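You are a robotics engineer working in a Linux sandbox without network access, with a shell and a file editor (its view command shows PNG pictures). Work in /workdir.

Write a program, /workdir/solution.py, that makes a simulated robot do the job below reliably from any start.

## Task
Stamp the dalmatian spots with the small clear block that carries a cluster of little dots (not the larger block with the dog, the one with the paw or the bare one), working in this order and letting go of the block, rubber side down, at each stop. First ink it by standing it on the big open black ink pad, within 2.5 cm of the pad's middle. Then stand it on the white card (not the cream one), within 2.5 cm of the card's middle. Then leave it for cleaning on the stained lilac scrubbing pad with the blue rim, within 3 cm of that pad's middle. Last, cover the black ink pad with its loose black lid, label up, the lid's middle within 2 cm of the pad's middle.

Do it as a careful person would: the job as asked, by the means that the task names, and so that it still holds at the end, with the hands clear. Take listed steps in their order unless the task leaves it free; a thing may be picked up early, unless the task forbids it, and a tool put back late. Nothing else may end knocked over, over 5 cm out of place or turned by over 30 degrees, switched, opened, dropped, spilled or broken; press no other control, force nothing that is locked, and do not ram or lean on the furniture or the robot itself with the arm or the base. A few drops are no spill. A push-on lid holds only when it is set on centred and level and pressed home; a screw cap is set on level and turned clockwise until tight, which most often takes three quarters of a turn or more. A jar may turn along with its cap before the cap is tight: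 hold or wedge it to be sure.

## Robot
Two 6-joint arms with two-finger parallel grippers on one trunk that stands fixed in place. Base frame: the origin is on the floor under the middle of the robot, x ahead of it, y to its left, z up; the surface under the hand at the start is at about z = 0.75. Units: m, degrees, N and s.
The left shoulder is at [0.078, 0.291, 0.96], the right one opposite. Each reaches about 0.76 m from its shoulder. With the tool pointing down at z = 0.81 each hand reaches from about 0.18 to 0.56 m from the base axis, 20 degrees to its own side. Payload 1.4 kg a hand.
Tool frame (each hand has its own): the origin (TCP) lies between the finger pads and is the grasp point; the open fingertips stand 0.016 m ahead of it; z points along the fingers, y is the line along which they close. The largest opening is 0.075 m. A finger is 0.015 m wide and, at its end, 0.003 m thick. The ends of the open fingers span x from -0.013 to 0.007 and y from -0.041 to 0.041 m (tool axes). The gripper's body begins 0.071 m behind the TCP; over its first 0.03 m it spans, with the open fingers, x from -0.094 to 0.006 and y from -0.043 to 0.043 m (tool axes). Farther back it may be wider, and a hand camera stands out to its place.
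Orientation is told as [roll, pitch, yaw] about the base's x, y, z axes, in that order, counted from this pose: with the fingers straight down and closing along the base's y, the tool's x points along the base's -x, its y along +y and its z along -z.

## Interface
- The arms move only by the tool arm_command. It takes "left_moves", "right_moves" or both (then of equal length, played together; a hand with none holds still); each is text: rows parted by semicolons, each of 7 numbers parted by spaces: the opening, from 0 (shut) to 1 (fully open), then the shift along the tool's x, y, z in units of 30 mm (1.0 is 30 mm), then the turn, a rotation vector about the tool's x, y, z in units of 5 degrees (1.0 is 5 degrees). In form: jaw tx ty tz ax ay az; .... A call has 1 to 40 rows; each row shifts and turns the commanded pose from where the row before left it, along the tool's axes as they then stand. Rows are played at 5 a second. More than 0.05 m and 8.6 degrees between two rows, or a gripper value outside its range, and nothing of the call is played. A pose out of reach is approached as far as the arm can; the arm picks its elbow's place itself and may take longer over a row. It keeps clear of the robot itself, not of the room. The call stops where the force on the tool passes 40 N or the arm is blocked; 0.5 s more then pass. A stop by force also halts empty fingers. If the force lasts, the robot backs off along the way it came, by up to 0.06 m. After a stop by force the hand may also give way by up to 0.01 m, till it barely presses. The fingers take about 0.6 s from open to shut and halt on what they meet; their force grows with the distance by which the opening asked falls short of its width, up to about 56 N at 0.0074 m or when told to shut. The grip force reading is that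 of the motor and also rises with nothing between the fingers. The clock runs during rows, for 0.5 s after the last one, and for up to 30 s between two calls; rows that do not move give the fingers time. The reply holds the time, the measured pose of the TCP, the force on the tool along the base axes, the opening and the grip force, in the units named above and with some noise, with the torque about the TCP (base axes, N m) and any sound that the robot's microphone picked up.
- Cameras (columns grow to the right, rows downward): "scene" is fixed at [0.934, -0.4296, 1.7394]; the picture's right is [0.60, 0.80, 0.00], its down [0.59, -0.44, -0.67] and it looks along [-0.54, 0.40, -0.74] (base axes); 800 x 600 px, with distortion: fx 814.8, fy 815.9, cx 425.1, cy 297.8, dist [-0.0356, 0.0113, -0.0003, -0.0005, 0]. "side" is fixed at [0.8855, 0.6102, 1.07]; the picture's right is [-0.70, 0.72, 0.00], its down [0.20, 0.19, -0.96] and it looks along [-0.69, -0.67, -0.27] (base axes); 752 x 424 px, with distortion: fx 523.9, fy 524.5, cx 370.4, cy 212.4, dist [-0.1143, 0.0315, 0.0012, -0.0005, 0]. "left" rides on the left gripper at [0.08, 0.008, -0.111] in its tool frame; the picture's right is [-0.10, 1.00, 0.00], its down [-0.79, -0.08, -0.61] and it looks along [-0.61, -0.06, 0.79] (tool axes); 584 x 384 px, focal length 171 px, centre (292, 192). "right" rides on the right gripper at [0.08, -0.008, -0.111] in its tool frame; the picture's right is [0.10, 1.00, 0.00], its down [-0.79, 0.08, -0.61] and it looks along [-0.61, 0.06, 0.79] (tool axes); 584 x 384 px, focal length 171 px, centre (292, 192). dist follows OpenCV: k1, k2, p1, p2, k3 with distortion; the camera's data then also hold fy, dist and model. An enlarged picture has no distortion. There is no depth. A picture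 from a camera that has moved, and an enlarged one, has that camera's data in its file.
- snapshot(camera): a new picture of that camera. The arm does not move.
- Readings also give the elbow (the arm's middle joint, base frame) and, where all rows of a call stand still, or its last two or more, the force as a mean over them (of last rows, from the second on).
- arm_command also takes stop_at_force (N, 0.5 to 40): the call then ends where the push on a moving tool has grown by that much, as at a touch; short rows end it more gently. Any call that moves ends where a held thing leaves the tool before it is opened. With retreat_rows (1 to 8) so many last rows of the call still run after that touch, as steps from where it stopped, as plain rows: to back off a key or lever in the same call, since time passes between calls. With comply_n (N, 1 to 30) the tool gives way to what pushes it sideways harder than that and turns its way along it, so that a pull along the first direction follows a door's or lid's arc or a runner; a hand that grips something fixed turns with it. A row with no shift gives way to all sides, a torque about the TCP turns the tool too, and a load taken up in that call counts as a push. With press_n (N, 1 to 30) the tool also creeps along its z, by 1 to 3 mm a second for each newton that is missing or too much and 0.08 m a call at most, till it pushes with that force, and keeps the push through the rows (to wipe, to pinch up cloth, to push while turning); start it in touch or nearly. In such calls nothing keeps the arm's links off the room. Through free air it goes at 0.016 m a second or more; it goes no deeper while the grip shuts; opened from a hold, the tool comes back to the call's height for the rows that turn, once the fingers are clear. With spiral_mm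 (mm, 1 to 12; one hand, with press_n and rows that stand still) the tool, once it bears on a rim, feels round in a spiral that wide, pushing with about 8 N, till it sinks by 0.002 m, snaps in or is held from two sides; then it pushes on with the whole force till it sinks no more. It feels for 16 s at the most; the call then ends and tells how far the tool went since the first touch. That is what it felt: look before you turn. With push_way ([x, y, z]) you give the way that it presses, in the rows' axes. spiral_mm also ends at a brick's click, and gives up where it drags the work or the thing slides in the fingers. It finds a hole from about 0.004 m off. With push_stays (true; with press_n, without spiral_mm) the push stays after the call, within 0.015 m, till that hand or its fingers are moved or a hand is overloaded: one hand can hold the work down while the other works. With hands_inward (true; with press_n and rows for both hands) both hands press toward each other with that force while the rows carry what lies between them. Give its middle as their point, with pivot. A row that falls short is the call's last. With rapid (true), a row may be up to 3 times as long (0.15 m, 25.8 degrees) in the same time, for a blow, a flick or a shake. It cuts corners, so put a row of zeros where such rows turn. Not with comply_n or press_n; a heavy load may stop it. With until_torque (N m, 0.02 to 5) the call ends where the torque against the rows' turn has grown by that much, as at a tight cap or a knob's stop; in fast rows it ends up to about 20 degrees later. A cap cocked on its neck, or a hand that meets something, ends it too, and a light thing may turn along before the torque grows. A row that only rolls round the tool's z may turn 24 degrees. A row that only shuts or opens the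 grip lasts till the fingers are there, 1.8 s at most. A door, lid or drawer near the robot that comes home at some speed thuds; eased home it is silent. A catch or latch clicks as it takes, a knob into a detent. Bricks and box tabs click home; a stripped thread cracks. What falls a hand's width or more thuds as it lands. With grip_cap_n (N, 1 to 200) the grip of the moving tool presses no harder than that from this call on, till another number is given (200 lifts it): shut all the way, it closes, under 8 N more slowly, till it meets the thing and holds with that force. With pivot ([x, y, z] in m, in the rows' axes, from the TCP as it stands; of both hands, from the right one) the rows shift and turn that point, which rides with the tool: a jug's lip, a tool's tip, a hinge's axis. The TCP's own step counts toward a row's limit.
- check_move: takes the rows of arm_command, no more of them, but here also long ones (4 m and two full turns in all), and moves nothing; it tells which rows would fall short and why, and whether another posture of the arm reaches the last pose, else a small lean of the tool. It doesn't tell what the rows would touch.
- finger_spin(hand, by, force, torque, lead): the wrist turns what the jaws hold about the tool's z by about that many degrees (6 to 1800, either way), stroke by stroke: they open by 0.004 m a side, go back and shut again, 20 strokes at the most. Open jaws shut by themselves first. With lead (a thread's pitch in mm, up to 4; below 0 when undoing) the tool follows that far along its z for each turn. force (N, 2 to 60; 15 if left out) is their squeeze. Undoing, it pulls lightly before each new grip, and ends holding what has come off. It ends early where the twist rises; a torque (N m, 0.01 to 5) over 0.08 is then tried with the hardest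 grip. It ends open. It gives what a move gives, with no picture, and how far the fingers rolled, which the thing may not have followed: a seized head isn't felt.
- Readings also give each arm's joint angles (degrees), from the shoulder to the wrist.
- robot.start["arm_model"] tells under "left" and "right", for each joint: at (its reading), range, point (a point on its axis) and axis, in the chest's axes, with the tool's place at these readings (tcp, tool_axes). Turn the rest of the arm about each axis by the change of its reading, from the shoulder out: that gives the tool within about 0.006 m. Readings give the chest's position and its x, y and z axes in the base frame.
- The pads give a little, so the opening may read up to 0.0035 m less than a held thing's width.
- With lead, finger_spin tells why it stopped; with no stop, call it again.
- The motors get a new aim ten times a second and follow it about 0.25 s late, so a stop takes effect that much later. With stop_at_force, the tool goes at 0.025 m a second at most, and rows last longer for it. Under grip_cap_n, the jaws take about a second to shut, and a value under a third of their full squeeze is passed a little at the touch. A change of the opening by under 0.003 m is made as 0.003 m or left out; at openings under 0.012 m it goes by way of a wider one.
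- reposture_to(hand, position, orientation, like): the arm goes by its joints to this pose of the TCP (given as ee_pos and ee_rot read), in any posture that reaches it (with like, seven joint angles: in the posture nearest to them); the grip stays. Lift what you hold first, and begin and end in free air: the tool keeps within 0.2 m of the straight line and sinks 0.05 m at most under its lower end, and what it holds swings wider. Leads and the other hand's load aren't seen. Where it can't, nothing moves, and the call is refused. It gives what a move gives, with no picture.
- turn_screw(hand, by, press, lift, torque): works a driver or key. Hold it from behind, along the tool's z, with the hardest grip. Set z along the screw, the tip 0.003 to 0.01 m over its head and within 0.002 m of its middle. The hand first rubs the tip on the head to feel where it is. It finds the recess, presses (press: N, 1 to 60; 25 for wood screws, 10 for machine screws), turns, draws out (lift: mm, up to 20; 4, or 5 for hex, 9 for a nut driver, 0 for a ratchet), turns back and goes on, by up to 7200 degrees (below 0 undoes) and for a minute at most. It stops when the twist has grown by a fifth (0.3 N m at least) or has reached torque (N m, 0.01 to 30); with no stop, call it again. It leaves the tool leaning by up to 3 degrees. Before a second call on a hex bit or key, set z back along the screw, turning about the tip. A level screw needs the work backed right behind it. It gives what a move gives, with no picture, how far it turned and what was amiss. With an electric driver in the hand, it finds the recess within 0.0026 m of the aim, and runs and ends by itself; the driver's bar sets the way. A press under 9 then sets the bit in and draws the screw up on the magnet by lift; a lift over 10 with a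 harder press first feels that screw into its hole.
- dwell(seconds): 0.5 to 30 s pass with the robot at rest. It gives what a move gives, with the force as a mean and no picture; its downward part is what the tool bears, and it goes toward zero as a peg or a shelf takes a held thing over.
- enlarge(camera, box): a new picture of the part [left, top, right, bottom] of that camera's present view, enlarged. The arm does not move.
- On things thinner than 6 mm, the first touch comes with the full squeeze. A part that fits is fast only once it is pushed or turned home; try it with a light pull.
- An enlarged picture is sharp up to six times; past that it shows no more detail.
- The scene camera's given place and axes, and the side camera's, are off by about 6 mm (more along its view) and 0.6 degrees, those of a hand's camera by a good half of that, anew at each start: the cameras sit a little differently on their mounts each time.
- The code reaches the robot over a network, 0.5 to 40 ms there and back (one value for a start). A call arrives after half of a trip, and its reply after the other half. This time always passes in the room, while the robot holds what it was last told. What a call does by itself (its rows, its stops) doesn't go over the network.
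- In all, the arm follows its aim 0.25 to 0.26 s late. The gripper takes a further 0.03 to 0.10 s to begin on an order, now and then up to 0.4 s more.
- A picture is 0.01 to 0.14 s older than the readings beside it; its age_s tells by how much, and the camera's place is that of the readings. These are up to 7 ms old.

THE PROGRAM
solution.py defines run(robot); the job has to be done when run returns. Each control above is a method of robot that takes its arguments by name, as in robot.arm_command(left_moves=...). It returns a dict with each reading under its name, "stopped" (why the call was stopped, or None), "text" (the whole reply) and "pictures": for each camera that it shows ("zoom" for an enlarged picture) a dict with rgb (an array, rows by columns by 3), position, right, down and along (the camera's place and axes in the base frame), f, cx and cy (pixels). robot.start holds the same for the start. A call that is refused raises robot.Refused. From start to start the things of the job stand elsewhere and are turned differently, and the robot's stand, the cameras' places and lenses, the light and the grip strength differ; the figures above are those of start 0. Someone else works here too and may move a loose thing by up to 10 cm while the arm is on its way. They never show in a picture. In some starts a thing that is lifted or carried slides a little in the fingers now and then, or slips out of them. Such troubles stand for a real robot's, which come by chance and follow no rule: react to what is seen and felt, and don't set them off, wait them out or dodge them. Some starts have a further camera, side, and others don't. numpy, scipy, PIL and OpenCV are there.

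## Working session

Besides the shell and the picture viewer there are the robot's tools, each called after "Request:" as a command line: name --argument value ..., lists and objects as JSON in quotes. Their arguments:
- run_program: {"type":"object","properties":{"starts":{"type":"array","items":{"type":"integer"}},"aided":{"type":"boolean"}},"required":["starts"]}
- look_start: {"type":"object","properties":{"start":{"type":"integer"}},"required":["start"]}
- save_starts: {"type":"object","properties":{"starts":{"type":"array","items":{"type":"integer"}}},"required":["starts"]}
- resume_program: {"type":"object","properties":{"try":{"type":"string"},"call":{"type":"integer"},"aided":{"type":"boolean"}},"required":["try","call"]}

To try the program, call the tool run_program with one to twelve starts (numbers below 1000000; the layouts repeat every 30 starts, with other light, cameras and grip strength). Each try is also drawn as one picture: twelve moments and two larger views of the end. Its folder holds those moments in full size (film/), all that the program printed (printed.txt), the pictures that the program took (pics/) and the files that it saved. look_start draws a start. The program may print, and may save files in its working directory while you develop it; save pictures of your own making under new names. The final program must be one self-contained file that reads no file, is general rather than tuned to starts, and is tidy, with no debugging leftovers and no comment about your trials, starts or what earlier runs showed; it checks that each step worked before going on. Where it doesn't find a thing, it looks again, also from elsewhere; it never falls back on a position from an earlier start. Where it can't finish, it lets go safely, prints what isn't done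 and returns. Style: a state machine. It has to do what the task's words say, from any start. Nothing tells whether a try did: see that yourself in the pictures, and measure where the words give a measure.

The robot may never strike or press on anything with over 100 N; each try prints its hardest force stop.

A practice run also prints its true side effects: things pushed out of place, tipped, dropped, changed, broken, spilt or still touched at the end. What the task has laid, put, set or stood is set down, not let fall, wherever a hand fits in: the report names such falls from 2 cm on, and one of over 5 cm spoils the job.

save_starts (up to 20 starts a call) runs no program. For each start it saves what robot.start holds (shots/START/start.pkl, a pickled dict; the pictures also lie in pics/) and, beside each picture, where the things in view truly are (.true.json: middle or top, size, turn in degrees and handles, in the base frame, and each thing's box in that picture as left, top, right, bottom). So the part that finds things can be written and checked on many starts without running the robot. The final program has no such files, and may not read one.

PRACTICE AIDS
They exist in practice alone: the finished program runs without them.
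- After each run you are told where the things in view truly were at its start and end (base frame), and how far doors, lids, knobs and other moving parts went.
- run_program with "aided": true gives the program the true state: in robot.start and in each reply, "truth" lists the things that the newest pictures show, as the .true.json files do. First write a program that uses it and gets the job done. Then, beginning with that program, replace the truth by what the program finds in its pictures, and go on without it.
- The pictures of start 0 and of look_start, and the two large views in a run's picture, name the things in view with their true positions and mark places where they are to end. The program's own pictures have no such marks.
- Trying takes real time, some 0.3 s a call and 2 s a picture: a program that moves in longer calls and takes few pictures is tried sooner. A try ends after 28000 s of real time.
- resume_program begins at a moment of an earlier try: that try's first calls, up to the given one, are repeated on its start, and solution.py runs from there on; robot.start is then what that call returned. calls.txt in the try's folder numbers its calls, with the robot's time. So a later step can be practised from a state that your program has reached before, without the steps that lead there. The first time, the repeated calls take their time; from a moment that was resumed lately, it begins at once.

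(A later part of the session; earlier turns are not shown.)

View /workdir/view/m0.png

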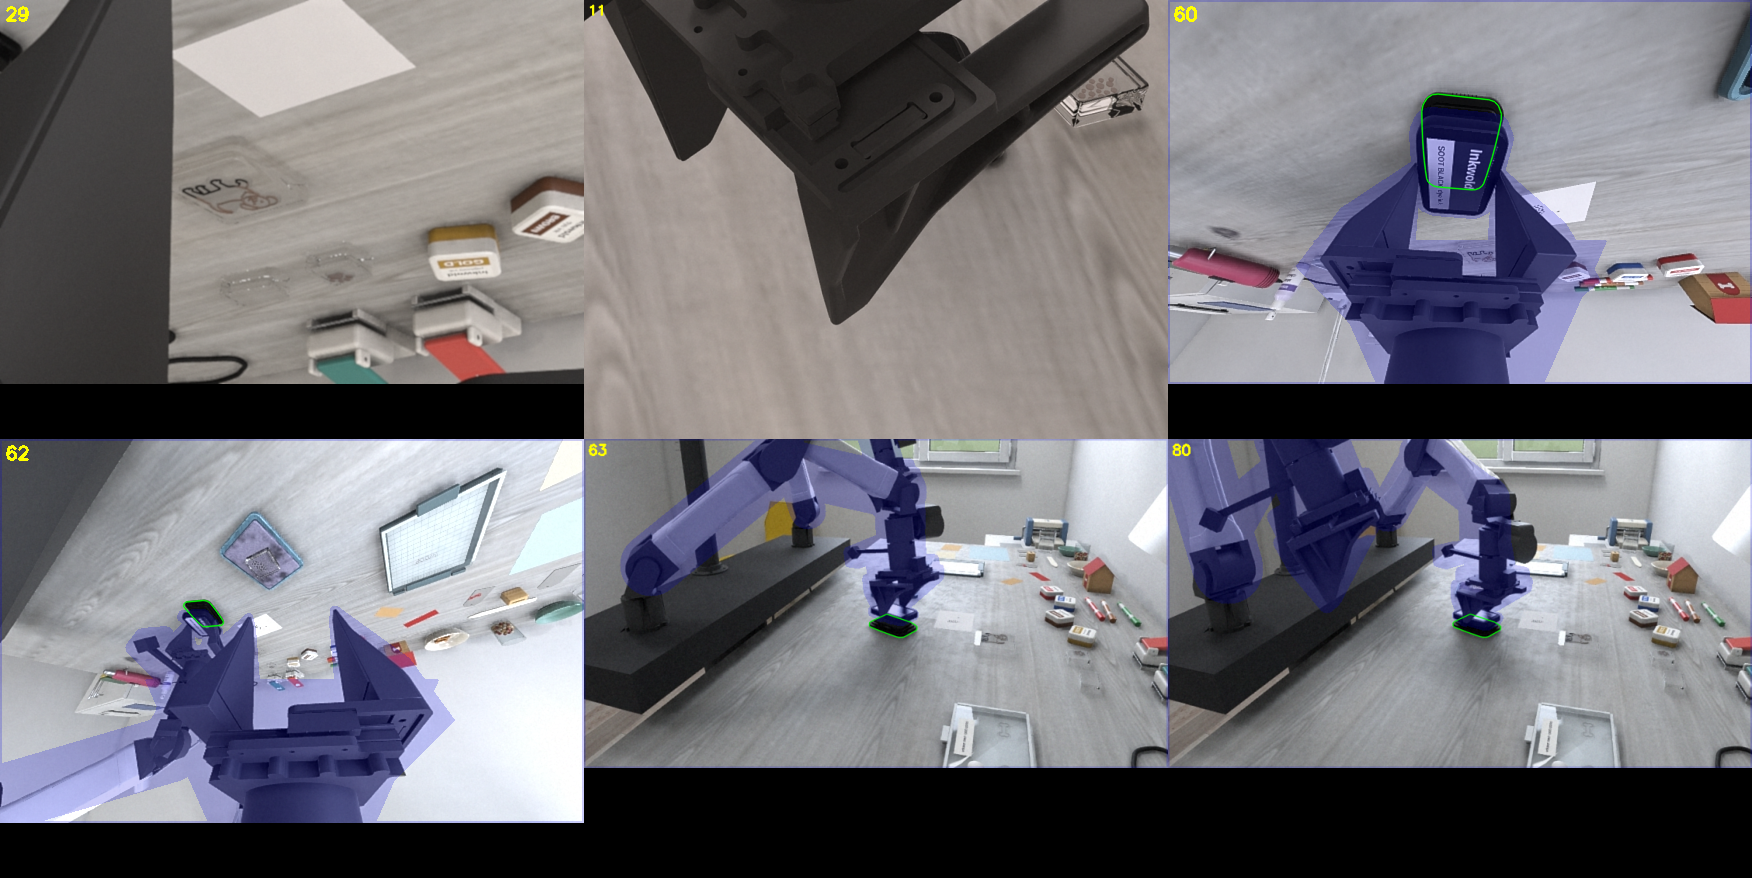

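```bash
cd /workdir; wc -l src/*.py dev/*.py; cat src/a_geom.py
```

```text
   307 src/a_geom.py
   569 src/b_see.py
   147 src/c_arm.py
   495 src/d_job.py
    16 dev/common.py
    46 dev/dots0.py
    23 dev/exp1.py
    34 dev/exp2.py
    15 dev/fing.py
    15 dev/fing2.py
    53 dev/fing3.py
    26 dev/fit0.py
    60 dev/fit1.py
    26 dev/fit2.py
    43 dev/fit3.py
    39 dev/fit4.py
    39 dev/fit5.py
    34 dev/fit6.py
    34 dev/kin.py
    57 dev/lib0.py
  1518 dev/sol.py
    16 dev/t_bias.py
    18 dev/t_dbg.py
    12 dev/t_lab.py
    10 dev/t_lag.py
    21 dev/t_pat.py
    15 dev/t_pat2.py
    28 dev/t_plan.py
    10 dev/t_start.py
    28 dev/tri.py
    27 dev/views.py
    76 dev/wrap.py
  3857 total
"""Stamp with the small dotted block (ink pad, white card, scrubbing pad), then cover the ink pad.

World keeps one Kalman filter over the things' places and the errors of cameras and arms,
Eyes feeds it from pictures, Planner picks hands and grips, and Job is the state machine.
Units are metres and radians. A station is a pose of a hand: [x, y, z, yaw, tilt], where the
fingers close level and lean by tilt toward the direction yaw.
"""
from collections import Counter, namedtuple

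import cv2
import numpy as np
from scipy import ndimage
from scipy.spatial.transform import Rotation

# ---------------------------------------------------------------- the robot

TABLE = 0.75
DESK = ((0.17, 0.76), (-0.48, 0.48))
SIDES = ("left", "right")
ARM_BASE = {"left": np.array([0.06, 0.3, 0.96]), "right": np.array([0.06, -0.3, 0.96])}
SHOULDER, UPPER_ARM, FOREARM, WRIST = 0.02, 0.264, 0.2523, 0.074
WRIST_TO_TCP = np.array([0.044, 0.0, 0.1663])
JOINT_LOW = np.radians([-140, -88, 0, -74, -70, -118])
JOINT_HIGH = np.radians([140, 118, 161, 101, 70, 118])
PLATE_FRONT, PLATE_TOP, COLUMN_RADIUS = 0.18, 0.865, 0.092
FULL_GAP = 0.075
CAMERA_PLACE = np.array([0.08, 0.0, -0.111])
UP = np.array([0.0, 0.0, 1.0])

# The edge of the fully open +y finger as the hand's camera sees it: inner root, tip, outer root.
FINGER_EDGE = 1e-3 * np.array([
    (-34.1, 37.5, -27.5), (-20.1, 37.5, -4.5), (-6.3, 37.5, 12.5), (4.7, 38.1, 16.4),
    (4.7, 41.2, 16.4), (7.8, 42.7, -6.5), (7.8, 44.1, -14.8), (7.8, 51.6, -32.5)])
FINGER_BASE = 1e-3 * np.array([
    (8, 65, -46), (8, 65, -60), (8, 65, -76), (8, 37.5, -76),
    (-94, 65, -58), (-94, 65, -76), (-94, 37.5, -58), (-60, 37.5, -50)])
PALM = 1e-3 * np.array([(x, y, z) for x in (-94, 8) for y in (-45, 45) for z in (-71, -101)])
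CAMERA_BOX = CAMERA_PLACE + 1e-3 * np.array(
    [(x, y, z) for x in (-14, 16) for y in (-22, 22) for z in (-18, 12)])
# The palm in the hand's own picture, as slopes of the lines of sight (right, down).
PALM_IN_VIEW = np.array([(-0.85, 0.29), (0.85, 0.29), (0.6, 0.8), (0.45, 1.2), (-0.45, 1.2), (-0.6, 0.8)])


def turn(vector):
    return Rotation.from_rotvec(vector).as_matrix()


def turn_between(first, second):
    """Rotation vector, in the axes of the first, that leads to the second."""
    return Rotation.from_matrix(np.swapaxes(first, -1, -2) @ second).as_rotvec()


def wrap(angle, period=2 * np.pi):
    return (angle + period / 2) % period - period / 2


def dot(a, b):
    return np.sum(a * b, axis=-1)


def heading(angle):
    return np.stack([np.cos(angle), np.sin(angle), np.zeros_like(angle)], axis=-1)


def bearing(side, place):
    return np.arctan2(place[..., 1] - ARM_BASE[side][1], place[..., 0] - ARM_BASE[side][0])


def tool_axes(stations):
    ahead, tilt = heading(stations[..., 3]), stations[..., 4, None]
    x = -ahead * np.cos(tilt) - UP * np.sin(tilt)
    z = ahead * np.sin(tilt) - UP * np.cos(tilt)
    return np.stack([x, np.cross(z, x), z], axis=-1)


def station_of(place, axes):
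    return np.r_[place, np.arctan2(-axes[0, 1], axes[1, 1]), np.arcsin(-axes[2, 0])]


def joints_for(side, place, axes):
    """Joint angles for a pose of the tool, and how much farther the arm could stretch."""
    wrist = place - axes @ WRIST_TO_TCP
    swing = bearing(side, wrist)
    out, across = heading(swing), heading(swing + np.pi / 2)
    x, z = axes[..., 0], axes[..., 2]
    pitch = np.arctan2(dot(z, out), z[..., 2]) % (2 * np.pi)
    ahead = dot(wrist - ARM_BASE[side], out) - SHOULDER - WRIST * np.sin(pitch)
    above = wrist[..., 2] - ARM_BASE[side][2] - WRIST * np.cos(pitch)
    span = np.hypot(ahead, above)
    bend = np.arccos(np.clip((span**2 - UPPER_ARM**2 - FOREARM**2) / (2 * UPPER_ARM * FOREARM), -1, 1))
    lift = np.arctan2(ahead, above) - np.arctan2(FOREARM * np.sin(bend), UPPER_ARM + FOREARM * np.cos(bend))
    unrolled = out * np.cos(pitch)[..., None] - UP * np.sin(pitch)[..., None]
    roll = np.arctan2(dot(np.cross(unrolled, x), z), dot(unrolled, x))
    joints = np.stack([swing, lift, bend, pitch - lift - bend, np.arcsin(dot(z, across)), roll], axis=-1)
    return joints, UPPER_ARM + FOREARM - span


def links_at(side, joints):
    """The arm's joints from the shoulder to the TCP as points, and the tool's axes."""
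    out, across = heading(joints[..., 0]), heading(joints[..., 0] + np.pi / 2)
    pitches = np.cumsum(joints[..., 1:4], axis=-1)
    points = [ARM_BASE[side] + SHOULDER * out]
    for k, length in enumerate((UPPER_ARM, FOREARM, WRIST)):
        along = out * np.sin(pitches[..., k, None]) + UP * np.cos(pitches[..., k, None])
        points.append(points[-1] + length * along)
    lean, roll = joints[..., 4, None], joints[..., 5, None]
    z = along * np.cos(lean) + across * np.sin(lean)
    unrolled = np.cross(across, along)
    x = unrolled * np.cos(roll) + np.cross(z, unrolled) * np.sin(roll)
    axes = np.stack([x, np.cross(z, x), z], axis=-1)
    return points + [points[-1] + axes @ WRIST_TO_TCP], axes


def droop(joints):
    """How far shoulder and wrist give under the arm's own weight, beyond their readings."""
    levers = np.sin(np.cumsum(joints[..., 1:4], axis=-1)) * [UPPER_ARM, FOREARM, WRIST + 0.04]
    give = np.zeros_like(joints)
    give[..., 1] = 0.03 * levers.sum(axis=-1)
    give[..., 3] = 0.1 * levers[..., 2]
    return give


def finger_points(gap):
    """Corner points of the two fingers, in the tool's axes."""
    finger = np.vstack([FINGER_EDGE, FINGER_BASE]) - [0, (FULL_GAP - gap) / 2, 0]
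    return finger, finger * [1, -1, 1]


def tip_depth(tilt):
    """How far the fingertips reach below the TCP."""
    return np.max([x * np.sin(tilt) + z * np.cos(tilt) for x, _, z in FINGER_EDGE[2:4]], axis=0)


# ---------------------------------------------------------------- the things

def rounded_box(length, width, radius, height, bulge=0.0):
    """A level ring of points round a box with round corners and bulging long sides."""
    a, b = length / 2, width / 2
    arc = np.linspace(0, np.pi / 2, 5)
    quarter = np.vstack([np.c_[a - radius + radius * np.cos(arc), b - radius + radius * np.sin(arc)],
                         [((a - radius) * k / 3, b) for k in (2, 1)]])
    quarter[:, 1] *= 1 - bulge / b * (quarter[:, 0] / a) ** 2
    half = np.vstack([quarter, [(0, b)], quarter[::-1] * [-1, 1]])
    ring = np.vstack([half, -half])
    return np.c_[ring, np.full(len(ring), height)]


class Shape:
    """A flat thing: an upright rim, and perhaps a smaller raised top."""

    def __init__(self, length, width, radius, rim, bulge=0.0, raised=None):
        self.half = np.array([length, width]) / 2
        self.rim = rim
        self.height = raised[3] if raised else rim
        self.foot = rounded_box(length, width, radius, 0.0, bulge)
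        self.points = np.vstack([self.foot, self.foot + rim * UP] + ([rounded_box(*raised)] if raised else []))

    def distance(self, pose, places):
        """Level distance from the outline to places; below zero inside."""
        offset = places[..., :2] - pose[:2]
        c, s = np.cos(pose[2]), np.sin(pose[2])
        beyond = np.abs(offset @ np.array([[c, -s], [s, c]])) - self.half
        return np.linalg.norm(np.maximum(beyond, 0), axis=-1) + np.minimum(beyond.max(axis=-1), 0)


SHAPES = {
    "pad": Shape(0.0993, 0.0677, 0.0123, 0.0056, 0.0022, raised=(0.0733, 0.044, 0.0036, 0.0148)),
    "lid": Shape(0.096, 0.066, 0.0117, 0.0097, 0.0021),
    "scrub": Shape(0.1267, 0.1032, 0.0124, 0.0086, raised=(0.107, 0.077, 0.006, 0.0138)),
    "card": Shape(0.1083, 0.0845, 0.0002, 0.0003),
    "block": Shape(0.042, 0.048, 0.002, 0.02),
}
OUTLINED = ("pad", "lid", "scrub", "card")
LID_SEAT, LID_ASKEW = 0.0056, 0.01
LABEL_MIDDLE, LABEL_HALF = np.array([0.0, -0.015]), np.array([0.039, 0.0095])
ACRYLIC_INDEX = 1.49
# The stamp's dots as seen from above, rubber side down: x, y, radius.
DOTS = 1e-3 * np.array([
    (1.7, 17.9, 1.77), (4.3, -1.3, 1.58), (9.2, -2.2, 1.43), (14.3, -3.4, 1.35), (0.7, -4.8, 2.18),
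    (6.2, -5.8, 2.1), (11.5, -6.2, 1.92), (-4.0, -6.3, 1.39), (-7.2, -9.3, 1.97), (2.9, -9.0, 1.31),
    (-1.6, -9.7, 1.72), (10.6, -11.0, 1.67), (6.2, -11.4, 1.56), (1.6, -13.5, 2.06), (-4.4, -13.9, 2.26),
    (-9.4, -13.7, 1.59), (5.8, -15.0, 1.18), (-1.0, -17.4, 1.33), (-6.8, -17.8, 1.59)])


def placed(points, pose, level):
    """Points of a thing in the base frame, for its pose [x, y, yaw] on a surface at that level."""
    c, s = np.cos(pose[2]), np.sin(pose[2])
    return points @ np.array([[c, s, 0], [-s, c, 0], [0, 0, 1]]) + [pose[0], pose[1], level]


# ---------------------------------------------------------------- what is known

Fit = namedtuple("Fit", "state used spread surprise")


class World:
    """A Kalman filter over the things' poses and the errors of the fixed cameras and of the arms."""

    CAMERA_ERROR = np.array([0.006] * 3 + [0.009] * 3)
    # An arm's error: joint offsets, shift of its base, and a rest that changes with the posture.
    ARM_MEAN = np.r_[0, -0.02, 0.008, 0, 0, 0, 0, 0, -0.004, np.zeros(6)]
    POSTURE_ERROR = np.array([0.0017] * 3 + [0.008] * 3)
    ARM_ERROR = np.r_[0.01, 0.009, 0.009, 0.04, 0.03, 0.04, 0.01, 0.005, 0.004, POSTURE_ERROR]
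    ANYWHERE = np.array([0.2, 0.2, 2.0])

    def __init__(self):
        parts = [(name, np.zeros(6), self.CAMERA_ERROR) for name in ("scene", "side")]
        parts += [(side, self.ARM_MEAN, self.ARM_ERROR) for side in SIDES]
        parts += [(name, np.zeros(3), self.ANYWHERE) for name in SHAPES]
        ends = np.cumsum([len(mean) for _, mean, _ in parts])
        self.slot = {name: np.arange(end - len(mean), end) for (name, mean, _), end in zip(parts, ends)}
        self.state = np.concatenate([mean for _, mean, _ in parts])
        self.cov = np.diag(np.concatenate([error for _, _, error in parts]) ** 2)
        self.known = set()
        self.ever_seen = set()

    def pose(self, name):
        return self.state[self.slot[name]]

    def apart(self, first, second):
        return np.linalg.norm(self.pose(first)[:2] - self.pose(second)[:2])

    def level(self, name, pose=None):
        """Height of the surface that the thing stands on."""
        pose = self.pose(name) if pose is None else pose
        if name == "lid" and "pad" in self.ever_seen and SHAPES["pad"].distance(self.pose("pad"), pose) < 0:
            seated = np.linalg.norm((pose - self.pose("pad"))[:2]) < 0.008
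            return TABLE + (LID_SEAT if seated else LID_ASKEW)
        if name == "block":
            under = [SHAPES[other].height for other in OUTLINED
                     if other in self.ever_seen and SHAPES[other].distance(self.pose(other), pose) < 0]
            return TABLE + max(under, default=0.0)
        return TABLE

    def touching(self, name):
        """The known things that this one lies on or against."""
        foot = placed(np.vstack([SHAPES[name].foot, np.zeros(3)]), self.pose(name), TABLE)
        return [other for other in self.known - {name} if SHAPES[other].distance(self.pose(other), foot).min() < 0.002]

    def turned_alike(self, name, pose):
        """The pose, or its half turn if that is nearer to how the thing was turned."""
        before = self.pose(name)[2]
        return np.r_[pose[:2], before + wrap(pose[2] - before, np.pi)]

    def seen(self, name):
        self.known.add(name)
        self.ever_seen.add(name)

    def lose(self, name, pose):
        self.known.discard(name)
        self.put(name, pose, self.ANYWHERE)

    def loosen(self, name):
        """Allow for a thing having been nudged."""
        self.cov[self.slot[name], self.slot[name]] += np.square([0.003, 0.003, 0.03])

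    def put(self, name, pose, error):
        """Forget where the thing was and take it to be at this pose."""
        slot = self.slot[name]
        self.state[slot] = pose
        self.cov[slot, :] = self.cov[:, slot] = 0
        self.cov[slot, slot] = np.square(error)

    def arm_moved(self, side, amount):
        slot = self.slot[side][9:]
        keep = np.exp(-amount)
        self.state[slot] *= keep
        self.cov[slot, :] *= keep
        self.cov[:, slot] *= keep
        self.cov[slot, slot] += (1 - keep**2) * self.POSTURE_ERROR**2

    def true_tool(self, side, joints, state=None):
        """Where the tool really is at these joint readings."""
        error = (self.state if state is None else state)[self.slot[side]]
        points, axes = links_at(side, joints + droop(joints) + error[:6])
        return points[-1] + error[6:9] + error[9:12], turn(error[12:]) @ axes

    def readings_for(self, side, stations):
        """The joint readings at which the tool really is at these stations, and the reach to spare."""
        error = self.state[self.slot[side]]
        places = stations[..., :3] - error[6:9] - error[9:12]
        joints, spare = joints_for(side, places, turn(-error[12:]) @ tool_axes(stations))
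        joints = joints - error[:6]
        return joints - droop(joints), spare

    def fit(self, misses, names, start, outlier=np.inf, weight=1.0):
        """Gauss-Newton steps on misses(state), in units of their noise, against what is known."""
        used = np.concatenate([self.slot[name] for name in names])
        prior = np.linalg.inv(self.cov[np.ix_(used, used)])
        state = start.copy()
        nudges = 1e-5 * np.eye(len(state))[used]
        for _ in range(2):
            miss = misses(state)
            slopes = np.stack([(misses(state + nudge) - miss) / 1e-5 for nudge in nudges], axis=1)
            weighted = slopes.T * (weight / (1 + (miss / outlier) ** 2))
            spread = np.linalg.inv(prior + weighted @ slopes)
            change = spread @ weighted @ (slopes @ (state - self.state)[used] - miss)
            state[used] = self.state[used] + change
        return Fit(state, used, spread, change @ prior @ change)

    def accept(self, fit):
        before = self.cov[np.ix_(fit.used, fit.used)]
        gain = np.linalg.solve(before, self.cov[fit.used]).T
        self.state = self.state + gain @ (fit.state - self.state)[fit.used]
        self.cov = self.cov - gain @ (before - fit.spread) @ gain.T
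        self.cov = (self.cov + self.cov.T) / 2
```

```bash
cd /workdir; cat src/b_see.py
```

```text
# ---------------------------------------------------------------- seeing

class Camera:
    """A lens at a place; the columns of axes are right, down and along."""

    def __init__(self, picture, place, axes):
        self.place, self.axes = place, axes
        self.focal = np.array([picture["f"], picture.get("fy") or picture["f"]])
        self.centre = np.array([picture["cx"], picture["cy"]]) - 0.5
        self.dist = picture.get("dist")

    def depth(self, points):
        return (points - self.place) @ self.axes[:, 2]

    def scale(self, point):
        """Pixels to the metre at that point."""
        return self.focal[0] / max(self.depth(point), 0.02)

    def project(self, points):
        local = (points - self.place) @ self.axes
        slope = local[..., :2] / np.maximum(local[..., 2:], 0.005)
        if self.dist is not None:
            k1, k2, p1, p2, k3 = self.dist
            x, y = slope[..., :1], slope[..., 1:]
            r2 = np.minimum(x * x + y * y, 1.5)
            slope = slope * (1 + r2 * (k1 + r2 * (k2 + r2 * k3))) + np.concatenate(
                [2 * p1 * x * y + p2 * (r2 + 2 * x * x), p1 * (r2 + 2 * y * y) + 2 * p2 * x * y], axis=-1)
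        return slope * self.focal + self.centre

    def through_block(self, points, top):
        """Where on the block's top face the camera sees points that lie under the acrylic."""
        away = points[..., :2] - self.place[:2]
        far = np.linalg.norm(away, axis=-1) + 1e-9
        inside = 0.0
        for _ in range(3):
            sine = (far - inside) / np.hypot(far - inside, self.place[2] - top) / ACRYLIC_INDEX
            inside = (top - points[..., 2]) * sine / np.sqrt(1 - sine**2)
        seen = points[..., :2] - away * (inside / far)[..., None]
        return np.concatenate([seen, np.full(far.shape + (1,), top)], axis=-1)


def picture_axes(picture):
    u, _, v = np.linalg.svd(np.c_[picture["right"], picture["down"], picture["along"]])
    return u @ v


def sample(image, pixels):
    """The image's values at these pixels; zero outside it."""
    grid = np.clip(pixels, -9, 9999).astype(np.float32)
    if grid.ndim == 3:
        return cv2.remap(image, grid, None, cv2.INTER_LINEAR)
    return cv2.remap(image, grid[None], None, cv2.INTER_LINEAR)[0]


def level_grid(centre, span, cell, level):
    """Points of a level square; columns run along x and rows along y."""
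    steps = cell * np.arange(-round(span / cell), round(span / cell) + 1)
    x, y = np.meshgrid(centre[0] + steps, centre[1] + steps)
    return np.dstack([x, y, np.full(x.shape, level)])


def steepest_rise(image, pixels, normals, reach):
    """The place of the steepest rise within reach of each pixel along its normal, and its size."""
    steps = np.arange(-reach - 1, reach + 1.1, 0.5)
    profile = sample(image, pixels[:, None] + steps[:, None] * normals[:, None])
    rise = profile[:, 4:] - profile[:, :-4]
    best = rise.argmax(axis=1)
    inner = np.clip(best, 1, rise.shape[1] - 2)
    before, peak, after = (rise[np.arange(len(rise)), inner + k] for k in (-1, 0, 1))
    between = np.clip((after - before) / (2 * (2 * peak - before - after) + 1e-9), -1, 1)
    offset = steps[0] + 1 + 0.5 * (inner + between)
    return pixels + offset[:, None] * normals, np.where(best == inner, peak, 0)


def fit_mount(arm, pictures):
    """How the hand's camera sits on the tool (shift, turn), from the edges of the open fingers."""
    grey = [picture["rgb"].mean(axis=2) for picture in pictures]
    image = cv2.GaussianBlur(np.max([g / np.percentile(g, 70) for g in grey], axis=0).astype(np.float32), (0, 0), 1)
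    place, axes = arm.to_tool(pictures[-1])
    share = (np.arange(6)[:, None, None] + 0.5) / 6
    way = np.diff(FINGER_EDGE, axis=0)
    points = (FINGER_EDGE[:-1] + share * way).reshape(-1, 3)
    ways = np.tile(way, (len(share), 1))
    points, ways = np.vstack([points, points * [1, -1, 1]]), np.vstack([ways, ways * [-1, 1, -1]])

    def pixels(mount, at):
        return Camera(pictures[-1], place + mount[:3], turn(mount[3:]) @ axes).project(at)

    prior = np.diag(1 / np.array([0.003] * 3 + [0.003] * 3) ** 2)
    mount = np.zeros(6)
    for reach in (24, 18, 12, 8, 5, 4, 4):
        now = pixels(mount, points)
        along = pixels(mount, points + 0.01 * ways) - now
        normals = along[:, ::-1] * [1, -1] / np.linalg.norm(along, axis=1, keepdims=True)
        found, rise = steepest_rise(image, now, normals, reach)
        miss = dot(now - found, normals)
        slopes = np.stack([dot(pixels(mount + step, points) - now, normals) / 1e-5 for step in 1e-5 * np.eye(6)], 1)
        weighted = slopes.T * ((rise > 0.04) / (1 + (4 * miss / reach) ** 2))
        mount = np.linalg.solve(prior + weighted @ slopes, weighted @ (slopes @ mount - miss))
    return mount


class View:
    """One picture, with its camera as the filter sees it and a mask of what the robot hides."""

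    def __init__(self, name, picture, world, arms):
        self.name, self.picture, self.world = name, picture, world
        self.rgb = np.asarray(picture["rgb"], np.float32)
        self.place, self.axes = np.array(picture["position"], float), picture_axes(picture)
        self.arm = arms.get(name)
        if self.arm:
            place, axes = self.arm.to_tool(picture)
            self.place, self.axes = place + self.arm.mount[:3], turn(self.arm.mount[3:]) @ axes
            self.joints = self.arm.joints
        self.clear = np.zeros(self.rgb.shape[:2], np.float32)
        self.clear[2:-2, 2:-2] = 1
        for arm in arms.values():
            self.hide_arm(arm)

    def camera(self, state=None):
        state = self.world.state if state is None else state
        if self.arm:
            place, axes = self.world.true_tool(self.name, self.joints, state)
            return Camera(self.picture, place + axes @ self.place, axes @ self.axes)
        error = state[self.world.slot[self.name]]
        return Camera(self.picture, self.place + error[:3], turn(error[3:]) @ self.axes)

    def hide(self, pixels, margin):
        hull = cv2.convexHull(np.clip(pixels, -9999, 9999).round().astype(np.int32))
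        cv2.fillConvexPoly(self.clear, hull, 0)
        cv2.polylines(self.clear, [hull], True, 0, int(np.clip(2 * margin, 1, 200)))

    def hide_solid(self, points, margin):
        camera = self.camera()
        if camera.depth(points).min() > 0.005:
            self.hide(camera.project(points), margin * camera.scale(points.mean(axis=0)))

    def hide_arm(self, arm):
        place, axes = self.world.true_tool(arm.side, arm.joints)
        own = arm is self.arm
        solids = list(finger_points(arm.gap))
        if own:
            camera = self.camera()
            self.hide(PALM_IN_VIEW * camera.focal + camera.centre, 1)
        else:
            solids += [PALM, np.vstack([CAMERA_BOX, -WRIST_TO_TCP])]
            points = links_at(arm.side, arm.joints)[0][:-1] + [place + axes @ PALM.mean(axis=0)]
            for link in zip(points, points[1:]):
                self.hide_solid(np.array(link), 0.05)
        for solid in solids:
            self.hide_solid(place + solid @ axes.T, 0.0015 if own else 0.008)

    def hide_thing(self, name, pose, level):
        self.hide_solid(placed(SHAPES[name].points, pose, level), 0.004)

    def shows(self, pixels):
        return sample(self.clear, pixels) > 0.99

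    def shows_from_above(self, points):
        sight = self.camera().place - points.mean(axis=0)
        return sight[2] > 0.5 * np.linalg.norm(sight) and self.shows(self.camera().project(points)).mean() > 0.8

    def bare(self, places):
        """For each place, whether the desk round it is in sight and shows no edges."""
        grey = np.log(cv2.GaussianBlur(self.rgb.mean(axis=2), (0, 0), 1) + 25)
        around = level_grid((0, 0), 0.055, 0.002, TABLE).reshape(-1, 3)
        pixels = self.camera().project(around + np.c_[places, np.zeros(len(places))][:, None])
        busy = sample(np.linalg.norm(slopes_of(grey), axis=2), pixels) > 0.035
        seen = self.shows(pixels)
        return (busy & seen).mean(axis=1) < 0.01

    def edge_image(self, name):
        """An image that rises by about 1 across the thing's outline, going outward."""
        grey = self.rgb.mean(axis=2)
        if name == "card":
            image = -6 * np.log(grey + 25)
        elif name == "scrub":
            image = 5 * (self.rgb[..., 0] - self.rgb[..., 2]) / (grey + 20)
        else:
            image = grey / 90
        return cv2.GaussianBlur(image, (0, 0), 0.8)


class OutlineFinder:
    """Finds the ink pad, the lid, the scrubbing pad or the card in a view by outline and colour."""

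    CELL, DIRECTIONS = 0.002, 16
    Edges = namedtuple("Edges", "points normals found strong share")

    def __init__(self, view, name):
        self.view, self.name, self.world, self.shape = view, name, view.world, SHAPES[name]
        self.image = view.edge_image(name)

    def responses(self, grid):
        """For each direction a map of where an edge faces that way, and one of what is in sight."""
        camera = self.view.camera()
        layers = []
        for height in (0.0, self.shape.rim):
            pixels = camera.project(grid + height * UP)
            flat = cv2.GaussianBlur(sample(self.image, pixels), (0, 0), 0.8)
            slope = np.dstack([cv2.Sobel(flat, cv2.CV_32F, 1, 0), cv2.Sobel(flat, cv2.CV_32F, 0, 1)]) / 2.5
            layers.append((slope, cv2.erode(np.float32(self.view.shows(pixels)), np.ones((3, 3)))))
        maps = []
        for normal in heading(np.arange(self.DIRECTIONS) * 2 * np.pi / self.DIRECTIONS):
            far_side = (grid - camera.place) @ normal > 0
            slope = np.where(far_side[..., None], layers[1][0], layers[0][0])
            seen = np.where(far_side, layers[1][1], layers[0][1])
            rise = slope @ np.float32(normal[:2])
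            edge = np.clip(rise / 0.4, 0, 1) * (rise > 0.9 * np.linalg.norm(slope, axis=2)) * seen
            edge = cv2.GaussianBlur(cv2.dilate(edge, np.ones((5, 5))), (0, 0), 1) * seen
            maps.append(np.dstack([edge, seen])[::2, ::2])
        return maps

    def candidates(self, centre, span):
        """The poses round the centre at which the outline matches best."""
        border = int(np.hypot(*self.shape.half) / (2 * self.CELL)) + 1
        grid = level_grid(centre, span + 2 * self.CELL * border, self.CELL, TABLE)
        maps = self.responses(grid)
        places = grid[::2, ::2][border:-border, border:-border]
        size = len(places)
        ring = np.vstack([self.shape.foot, self.shape.foot[:1]])
        length = np.r_[0, np.cumsum(np.linalg.norm(np.diff(ring, axis=0), axis=1))]
        stops = np.linspace(0, length[-1], 41)
        ring = np.stack([np.interp(stops, length, ring[:, k]) for k in range(3)], axis=1)
        yaws = np.radians(np.arange(0, 180, 7.5))
        scores = []
        for yaw in yaws:
            points = placed(ring, (0, 0, yaw), 0)[:, :2]
            way = np.diff(points, axis=0)
            facing = np.round(np.arctan2(-way[:, 0], way[:, 1]) / (2 * np.pi) * self.DIRECTIONS).astype(int)
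            cells = np.round((points[1:] + points[:-1]) / (4 * self.CELL)).astype(int) + border
            total = sum(maps[k][row:row + size, col:col + size] for k, (col, row) in zip(facing, cells))
            scores.append(total[..., 0] / (total[..., 1] + 8))
        best = np.max(scores, axis=0)
        rows, cols = np.nonzero((best == ndimage.maximum_filter(best, 7)) & (best > 0.38))
        for k in np.argsort(-best[rows, cols])[:6]:
            row, col = rows[k], cols[k]
            yield np.r_[places[row, col, :2], yaws[np.argmax([score[row, col] for score in scores])]]

    def colours_match(self, state, pose):
        """Whether the top face has this thing's colours, measured against the desk round it."""
        camera, level = self.view.camera(state), self.world.level(self.name, pose)

        def colours(points):
            pixels = camera.project(placed(points, pose, level))
            return sample(self.view.rgb, pixels)[self.view.shows(pixels)] + 5

        def patch(half_length, ys):
            return colours(np.array([(x, y, self.shape.height) for y in ys
                                     for x in np.linspace(-half_length, half_length, 9)]))

        desk = colours(self.shape.foot * np.r_[1 + 0.016 / self.shape.half, 1])
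        top = patch(0.7 * self.shape.half[0], np.linspace(-0.6, 0.6, 7) * self.shape.half[1])
        if len(desk) < 4 or len(top) < 10:
            return False
        desk = np.percentile(desk, 60, axis=0)
        top = top / desk
        bright = top.mean(axis=1)
        red, green, blue = np.median(top, axis=0) / np.median(bright)
        if self.name == "pad":
            return np.mean(bright < 0.55) > 0.88
        if self.name == "scrub":
            return blue - green > 0.08 and red > green - 0.02
        if self.name == "card":
            return np.mean(bright > 1.0) > 0.75 and abs(blue - red) < 0.12
        rim = colours(self.shape.foot * np.r_[1 - 0.004 / self.shape.half, 1] + self.shape.rim * UP) / desk
        strips = [patch(0.033, [y, 2 * y]) / desk for y in (-0.01, 0.01)]
        return (len(rim) > 5 and np.mean(rim.mean(axis=1) < 0.55) > 0.6
                and any(len(strip) > 5 and np.mean(strip.mean(axis=1) > 0.6) > 0.6 for strip in strips))

    def edges(self, state, level, reach):
        """Edges near the outline as it would look in that state."""
        camera, pose = self.view.camera(state), state[self.world.slot[self.name]]
        solid = placed(self.shape.points, pose, level)
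        if camera.depth(solid).min() < 0.02:
            return None
        corners = camera.project(solid)
        hull = cv2.convexHull(np.float32(corners), returnPoints=False)[:, 0]
        hull = np.r_[hull, hull[0]]
        way = np.diff(corners[hull], axis=0)
        length = np.r_[0, np.cumsum(np.linalg.norm(way, axis=1))]
        stops = (np.arange(100) + 0.5) / 100 * length[-1]
        points = np.stack([np.interp(stops, length, self.shape.points[hull, k]) for k in range(3)], axis=1)
        way = way[np.searchsorted(length, stops) - 1]
        normals = way[:, ::-1] * [1, -1] / np.linalg.norm(way, axis=1, keepdims=True)
        pixels = camera.project(placed(points, pose, level))
        reach = np.ceil(max(reach * camera.scale(solid.mean(axis=0)), 2))
        seen = np.all([self.view.shows(pixels + k * (reach + 1) * normals) for k in (-1, 0, 1)], axis=0)
        if seen.sum() < 20:
            return None
        found, rise = steepest_rise(self.image, pixels[seen], normals[seen], reach)
        return self.Edges(points[seen], normals[seen], found, rise > max(0.06, 0.25 * np.median(rise)), seen.mean())

    def refine(self, pose):
        """Fit the outline from a rough pose: the fit, the share in sight and the share that agrees."""
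        world, names = self.world, (self.view.name, self.name)
        slot, level = world.slot[self.name], world.level(self.name, pose)
        scale = self.view.camera().scale(np.r_[pose[:2], level])

        def pixels(state, points):
            return self.view.camera(state).project(placed(points, state[slot], level))

        start = world.state.copy()
        start[slot] = pose
        marks = self.shape.foot[::5]
        rough = pixels(start, marks)
        fit = world.fit(lambda state: (pixels(state, marks) - rough).ravel() / (0.003 * scale), names, start)
        noise = 0.25 + 0.0004 * scale
        for reach in (0.007, 0.004, 0.002):
            edges = self.edges(fit.state, level, reach)
            if edges is None or edges.strong.sum() < 12:
                return None, 0.0, 0.0

            def misses(state, edges=edges):
                return dot(pixels(state, edges.points) - edges.found, edges.normals)[edges.strong] / noise

            fit = world.fit(misses, names, fit.state, outlier=reach / 0.0015, weight=0.2)
        return fit, edges.share, np.sum(np.abs(misses(fit.state)) < 2) / len(edges.points)

    def confirm(self, pose):
        """Take the thing to be near this pose if the picture bears that out."""
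        world, name = self.world, self.name
        pose = world.turned_alike(name, pose)
        if name in world.known:
            fit, share, agree = self.refine(pose)
            if fit and fit.surprise < 22 and share > 0.28 and agree > 0.7:
                if self.colours_match(fit.state, fit.state[world.slot[name]]):
                    world.accept(fit)
                    return True
        before = world.state.copy(), world.cov.copy()
        world.put(name, pose, world.ANYWHERE)
        fit, share, agree = self.refine(pose)
        if fit and share > 0.55 and agree > 0.72 and self.colours_match(fit.state, fit.state[world.slot[name]]):
            world.accept(fit)
            return True
        world.state, world.cov = before
        return False

    def find(self, wanted):
        """True if the thing is seen, False if it is gone from its place, None if the view can't tell."""
        world, name = self.world, self.name
        centre, span, verdict = np.mean(DESK, axis=1), np.ptp(DESK, axis=1).max() / 2, None
        if name in world.known:
            edges = self.edges(world.state, world.level(name), 0.004)
            if edges and self.confirm(world.pose(name)):
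                return True
            if not edges and not wanted:
                return None
            centre, span = world.pose(name), 0.14
            verdict = False if edges and edges.share > 0.45 else None
        return any(on_desk(pose) and self.colours_match(world.state, pose) and self.confirm(pose)
                   for pose in self.candidates(centre, span)) or verdict


def slopes_of(image):
    return np.dstack([cv2.Sobel(image, cv2.CV_32F, 1, 0), cv2.Sobel(image, cv2.CV_32F, 0, 1)]) / 8


def within_dots(points):
    return (DOTS[:, 2] - np.linalg.norm(points[..., None, :2] - DOTS[:, :2], axis=-1)).max(axis=-1)


def within_backing(points):
    """The stamp's clear backing follows the dots and joins the lone one by a stem."""
    first, way = DOTS[0, :2], DOTS[1, :2] - DOTS[0, :2]
    along = np.clip((points[..., :2] - first) @ way / (way @ way), 0, 1)
    stem = 0.0018 - np.linalg.norm(points[..., :2] - first - along[..., None] * way, axis=-1)
    return np.maximum(within_dots(points) + 0.0015, stem)


def within_label(points):
    return (LABEL_HALF - np.abs(points[..., :2] - LABEL_MIDDLE)).min(axis=-1)


# A pattern on a thing: how far points lie within it, and the colour mix in which it is brighter.
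Pattern = namedtuple("Pattern", "within mix faint least_likeness")
PATTERNS = {"block": (Pattern(within_dots, np.float32([-1, -1, -1]) / 3, 0.01, 0.65),
                      Pattern(within_dots, np.float32([2, -1, -1]) / 2, 0.004, 0.65),
                      Pattern(within_backing, np.float32([1, 1, 1]) / 3, 0.012, 0.76)),
            "lid": (Pattern(within_label, np.float32([1, 1, 1]) / 3, 0.04, 0.75),)}


class PatternFinder:
    """Finds the small block by its dots, or the lid by the light strip of its label."""

    CELL = {"block": 0.0006, "lid": 0.0012}
    HALF = 42

    def __init__(self, view, name, pattern):
        self.view, self.name, self.pattern, self.world = view, name, pattern, view.world
        self.cell, self.shape = self.CELL[name], SHAPES[name]
        self.own_grid = level_grid((0, 0), self.HALF * self.cell, self.cell, 0)
        self.within = pattern.within(self.own_grid) / self.cell
        self.shade = cv2.GaussianBlur(np.float32(np.clip(self.within + 0.5, 0, 1)), (0, 0), 0.7)

    def on_top(self, camera, points, level):
        """Where on the thing's top face the pattern over these points of its foot shows."""
        if self.name == "block":
            return camera.through_block(points + 0.0012 * UP, level + self.shape.height)
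        return points + self.shape.height * UP

    def flattened(self, grid, level):
        """The picture over a grid at the thing's foot, and what of it is in sight."""
        camera = self.view.camera()
        pixels = camera.project(self.on_top(camera, grid, level))
        blur = np.clip(0.4 * self.cell * camera.scale(grid.mean(axis=(0, 1))), 0.3, 4)
        flat = cv2.GaussianBlur(sample(cv2.GaussianBlur(self.view.rgb, (0, 0), blur), pixels), (0, 0), 0.7)
        return np.log(flat + 25) @ self.pattern.mix, cv2.erode(np.float32(self.view.shows(pixels)), np.ones((5, 5)))

    def matches(self, centre, span, level, yaws):
        """The poses within span of the centre at which most of the pattern's edges are found."""
        half = self.HALF
        grid = level_grid(centre, span + half * self.cell, self.cell, level)
        flat, seen = self.flattened(grid, level)
        field = slopes_of(flat)
        field *= (seen / np.sqrt(dot(field, field) + self.pattern.faint**2))[..., None]
        best, best_yaw = -1.0, 0.0
        for yaw in yaws:
            warp = cv2.getRotationMatrix2D((half, half), -np.degrees(yaw), 1.0)
            edges = slopes_of(cv2.warpAffine(self.shade, warp, self.shade.shape))
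            score = cv2.matchTemplate(field, edges / np.linalg.norm(edges, axis=2).sum(), cv2.TM_CCORR)
            best, best_yaw = np.maximum(score, best), np.where(score > best, yaw, best_yaw)
        rows, cols = np.nonzero((best == ndimage.maximum_filter(best, 21)) & (best > 0.25))
        return [np.r_[grid[rows[k] + half, cols[k] + half, :2], best_yaw[rows[k], cols[k]]]
                for k in np.argsort(-best[rows, cols])[:4]]

    def likeness(self, pose, level):
        """Correlation of the pattern with the picture, where it can show, apart from a gradual glare."""
        grid = placed(self.own_grid, pose, level)
        flat, seen = self.flattened(grid, level)
        on_face = self.shape.distance(pose, self.on_top(self.view.camera(), grid, level)) < -0.002
        near = self.within > -4
        used = near & on_face & (seen > 0)
        if used.sum() < 0.45 * near.sum():
            return 0.0
        values, glare = np.c_[flat[used], self.shade[used]], self.own_grid[used] + UP
        return np.corrcoef((values - glare @ np.linalg.lstsq(glare, values, rcond=None)[0]).T)[0, 1]

    def has_body(self, pose, level):
        """Whether the lid's dark rim shows round the label, or the block's edges, which its print lacks."""
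        grey = cv2.GaussianBlur(self.view.rgb.mean(axis=2), (0, 0), 0.8) + 25
        widths = np.linspace(-0.0015, 0.0015, 9) - (0.004 if self.name == "lid" else 0)
        rings = np.array([self.shape.foot * np.r_[1 + width / self.shape.half, 1] for width in widths])
        pixels = self.view.camera().project(placed(rings, pose, level + self.shape.height))
        across = sample(grey, pixels)[:, self.view.shows(pixels).all(axis=0)]
        if self.name == "block":
            return np.sum(across.max(axis=0) > 1.09 * across.min(axis=0)) > max(0.5 * across.shape[1], 6)
        label = placed(self.own_grid[self.within > 1], pose, level + self.shape.height)
        light = np.median(sample(grey, self.view.camera().project(label)))
        return np.sum(across.min(axis=0) < 0.6 * light) > max(0.85 * across.shape[1], 12)

    def accept(self, pose, level):
        world, slot = self.world, self.world.slot[self.name]
        marks = 0.015 * heading(np.radians([0, 120, 240]))

        def pixels(state, pose):
            camera = self.view.camera(state)
            return camera.project(self.on_top(camera, placed(marks, pose, level), level)).ravel()

        pose = world.turned_alike(self.name, pose)
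        found = pixels(world.state, pose)
        noise = 0.0007 * self.view.camera().scale(np.r_[pose[:2], level])
        world.put(self.name, pose, world.ANYWHERE)
        world.accept(world.fit(lambda state: (pixels(state, state[slot]) - found) / noise,
                               (self.view.name, self.name), world.state))

    def find(self, centre, span, held_at=None):
        """Look within span of the centre; held_at is the level of a thing that is in the hand."""
        first_level = held_at or self.world.level(self.name, centre)
        for rough in self.matches(centre, span, first_level, np.radians(np.arange(0, 360, 6))):
            level = held_at or self.world.level(self.name, rough)
            near = 0.003 + 2 * abs(level - first_level)
            for pose in self.matches(rough, near, level, rough[2] + np.radians(np.arange(-5, 5.1, 1)))[:1]:
                alike = self.likeness(pose, level) > self.pattern.least_likeness
                if alike and on_desk(pose) and self.has_body(pose, level):
                    self.accept(pose, level)
                    return True
        return False


def on_desk(place, margin=0.0):
    return all(low - margin < value < high + margin for value, (low, high) in zip(place, DESK))


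class Eyes:
    """Takes pictures and brings what they show into the world."""

    FINGER_BOX = [202, 140, 382, 258]

    def __init__(self, robot, world, arms):
        self.robot, self.world, self.arms = robot, world, arms
        self.whole = dict(robot.start["pictures"])
        self.fixed = [name for name in ("scene", "side") if name in self.whole]

    def view(self, camera, picture=None):
        self.whole[camera] = picture or self.robot.snapshot(camera=camera)["pictures"][camera]
        return View(camera, self.whole[camera], self.world, self.arms)

    def fingers(self, side):
        return self.robot.enlarge(camera=side, box=self.FINGER_BOX)["pictures"]["zoom"]

    def enlarged(self, view, centre, span):
        """An enlarged view of a square of the desk, or None where this camera can't see it."""
        camera = view.camera()
        square = level_grid(centre, span, span / 2, TABLE + 0.02).reshape(-1, 3)
        pixels = camera.project(square)
        sight = camera.place - square.mean(axis=0)
        if view.shows(pixels).mean() < 0.25 or sight[2] < 0.35 * np.linalg.norm(sight):
            return None
        size = np.array(view.clear.shape[::-1])
        pixels = np.clip(pixels, 0, size)
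        half = size / 2 * np.clip((np.ptp(pixels, axis=0) / size).max(), 1 / 6, 1)
        middle = np.clip((pixels.min(axis=0) + pixels.max(axis=0)) / 2, half, size - half)
        box = [int(value) for value in np.r_[middle - half, middle + half]]
        picture = self.robot.enlarge(camera=view.name, box=box)["pictures"]["zoom"]
        return View(view.name, picture, self.world, self.arms)

    def outlines(self, view, wanted=None):
        """Look for each outlined thing in this view; gives the finder's verdict on the wanted one."""
        world, verdicts, on_top = self.world, {}, []
        for arm in self.arms.values():
            if arm.load:
                on_top.append(arm.load.name)
                view.hide_thing(arm.load.name, *arm.load.pose_at(arm.station()))
        for name in PATTERNS:
            if name in world.known and name not in on_top and (name == "block" or world.touching(name)):
                on_top.append(name)
                view.hide_thing(name, world.pose(name), world.level(name))
        for name in sorted(OUTLINED, key=lambda name: name not in world.known):
            if name not in on_top:
                verdicts[name] = OutlineFinder(view, name).find(name == wanted)
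                if verdicts[name]:
                    world.seen(name)
        return verdicts.get(wanted)

    def pattern(self, view, name, centre, span, held_at=None):
        """Whether an enlarged picture shows the block's dots or the lid's label within span of the centre."""
        close = self.enlarged(view, centre, span + SHAPES[name].half.max())
        found = close and any(PatternFinder(close, name, pattern).find(centre, span, held_at)
                              for pattern in PATTERNS[name])
        if found:
            self.world.seen(name)
        return found

    def look(self, cameras, wanted=None):
        """Look through one camera after the other till the wanted thing is seen; verdicts as the finder's."""
        world, verdict = self.world, None
        for camera in cameras:
            view = self.view(camera)
            in_sight = wanted in PATTERNS and view.shows_from_above(
                placed(SHAPES[wanted].points, world.pose(wanted), world.level(wanted)))
            outline = self.outlines(view, wanted)
            if outline or wanted in PATTERNS and self.pattern(self.again(view), wanted, world.pose(wanted), 0.035):
                return True
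            if in_sight or outline is False:
                verdict = False
        return verdict

    def again(self, view):
        """The same picture with only the robot masked."""
        return self.view(view.name, view.picture)

    def sweep(self, cameras, name, near, tiles):
        """Go through enlarged pictures of the desk, from the likeliest place outward."""
        centres = [centre for centre in level_grid(near, 0.96, 0.16, TABLE).reshape(-1, 3) if on_desk(centre, 0.07)]
        centres.sort(key=lambda centre: np.linalg.norm(centre[:2] - near[:2]))
        views = (self.view(camera) for camera in cameras)
        return any(self.pattern(view, name, centre, 0.085) for view in views for centre in centres[:tiles])
```

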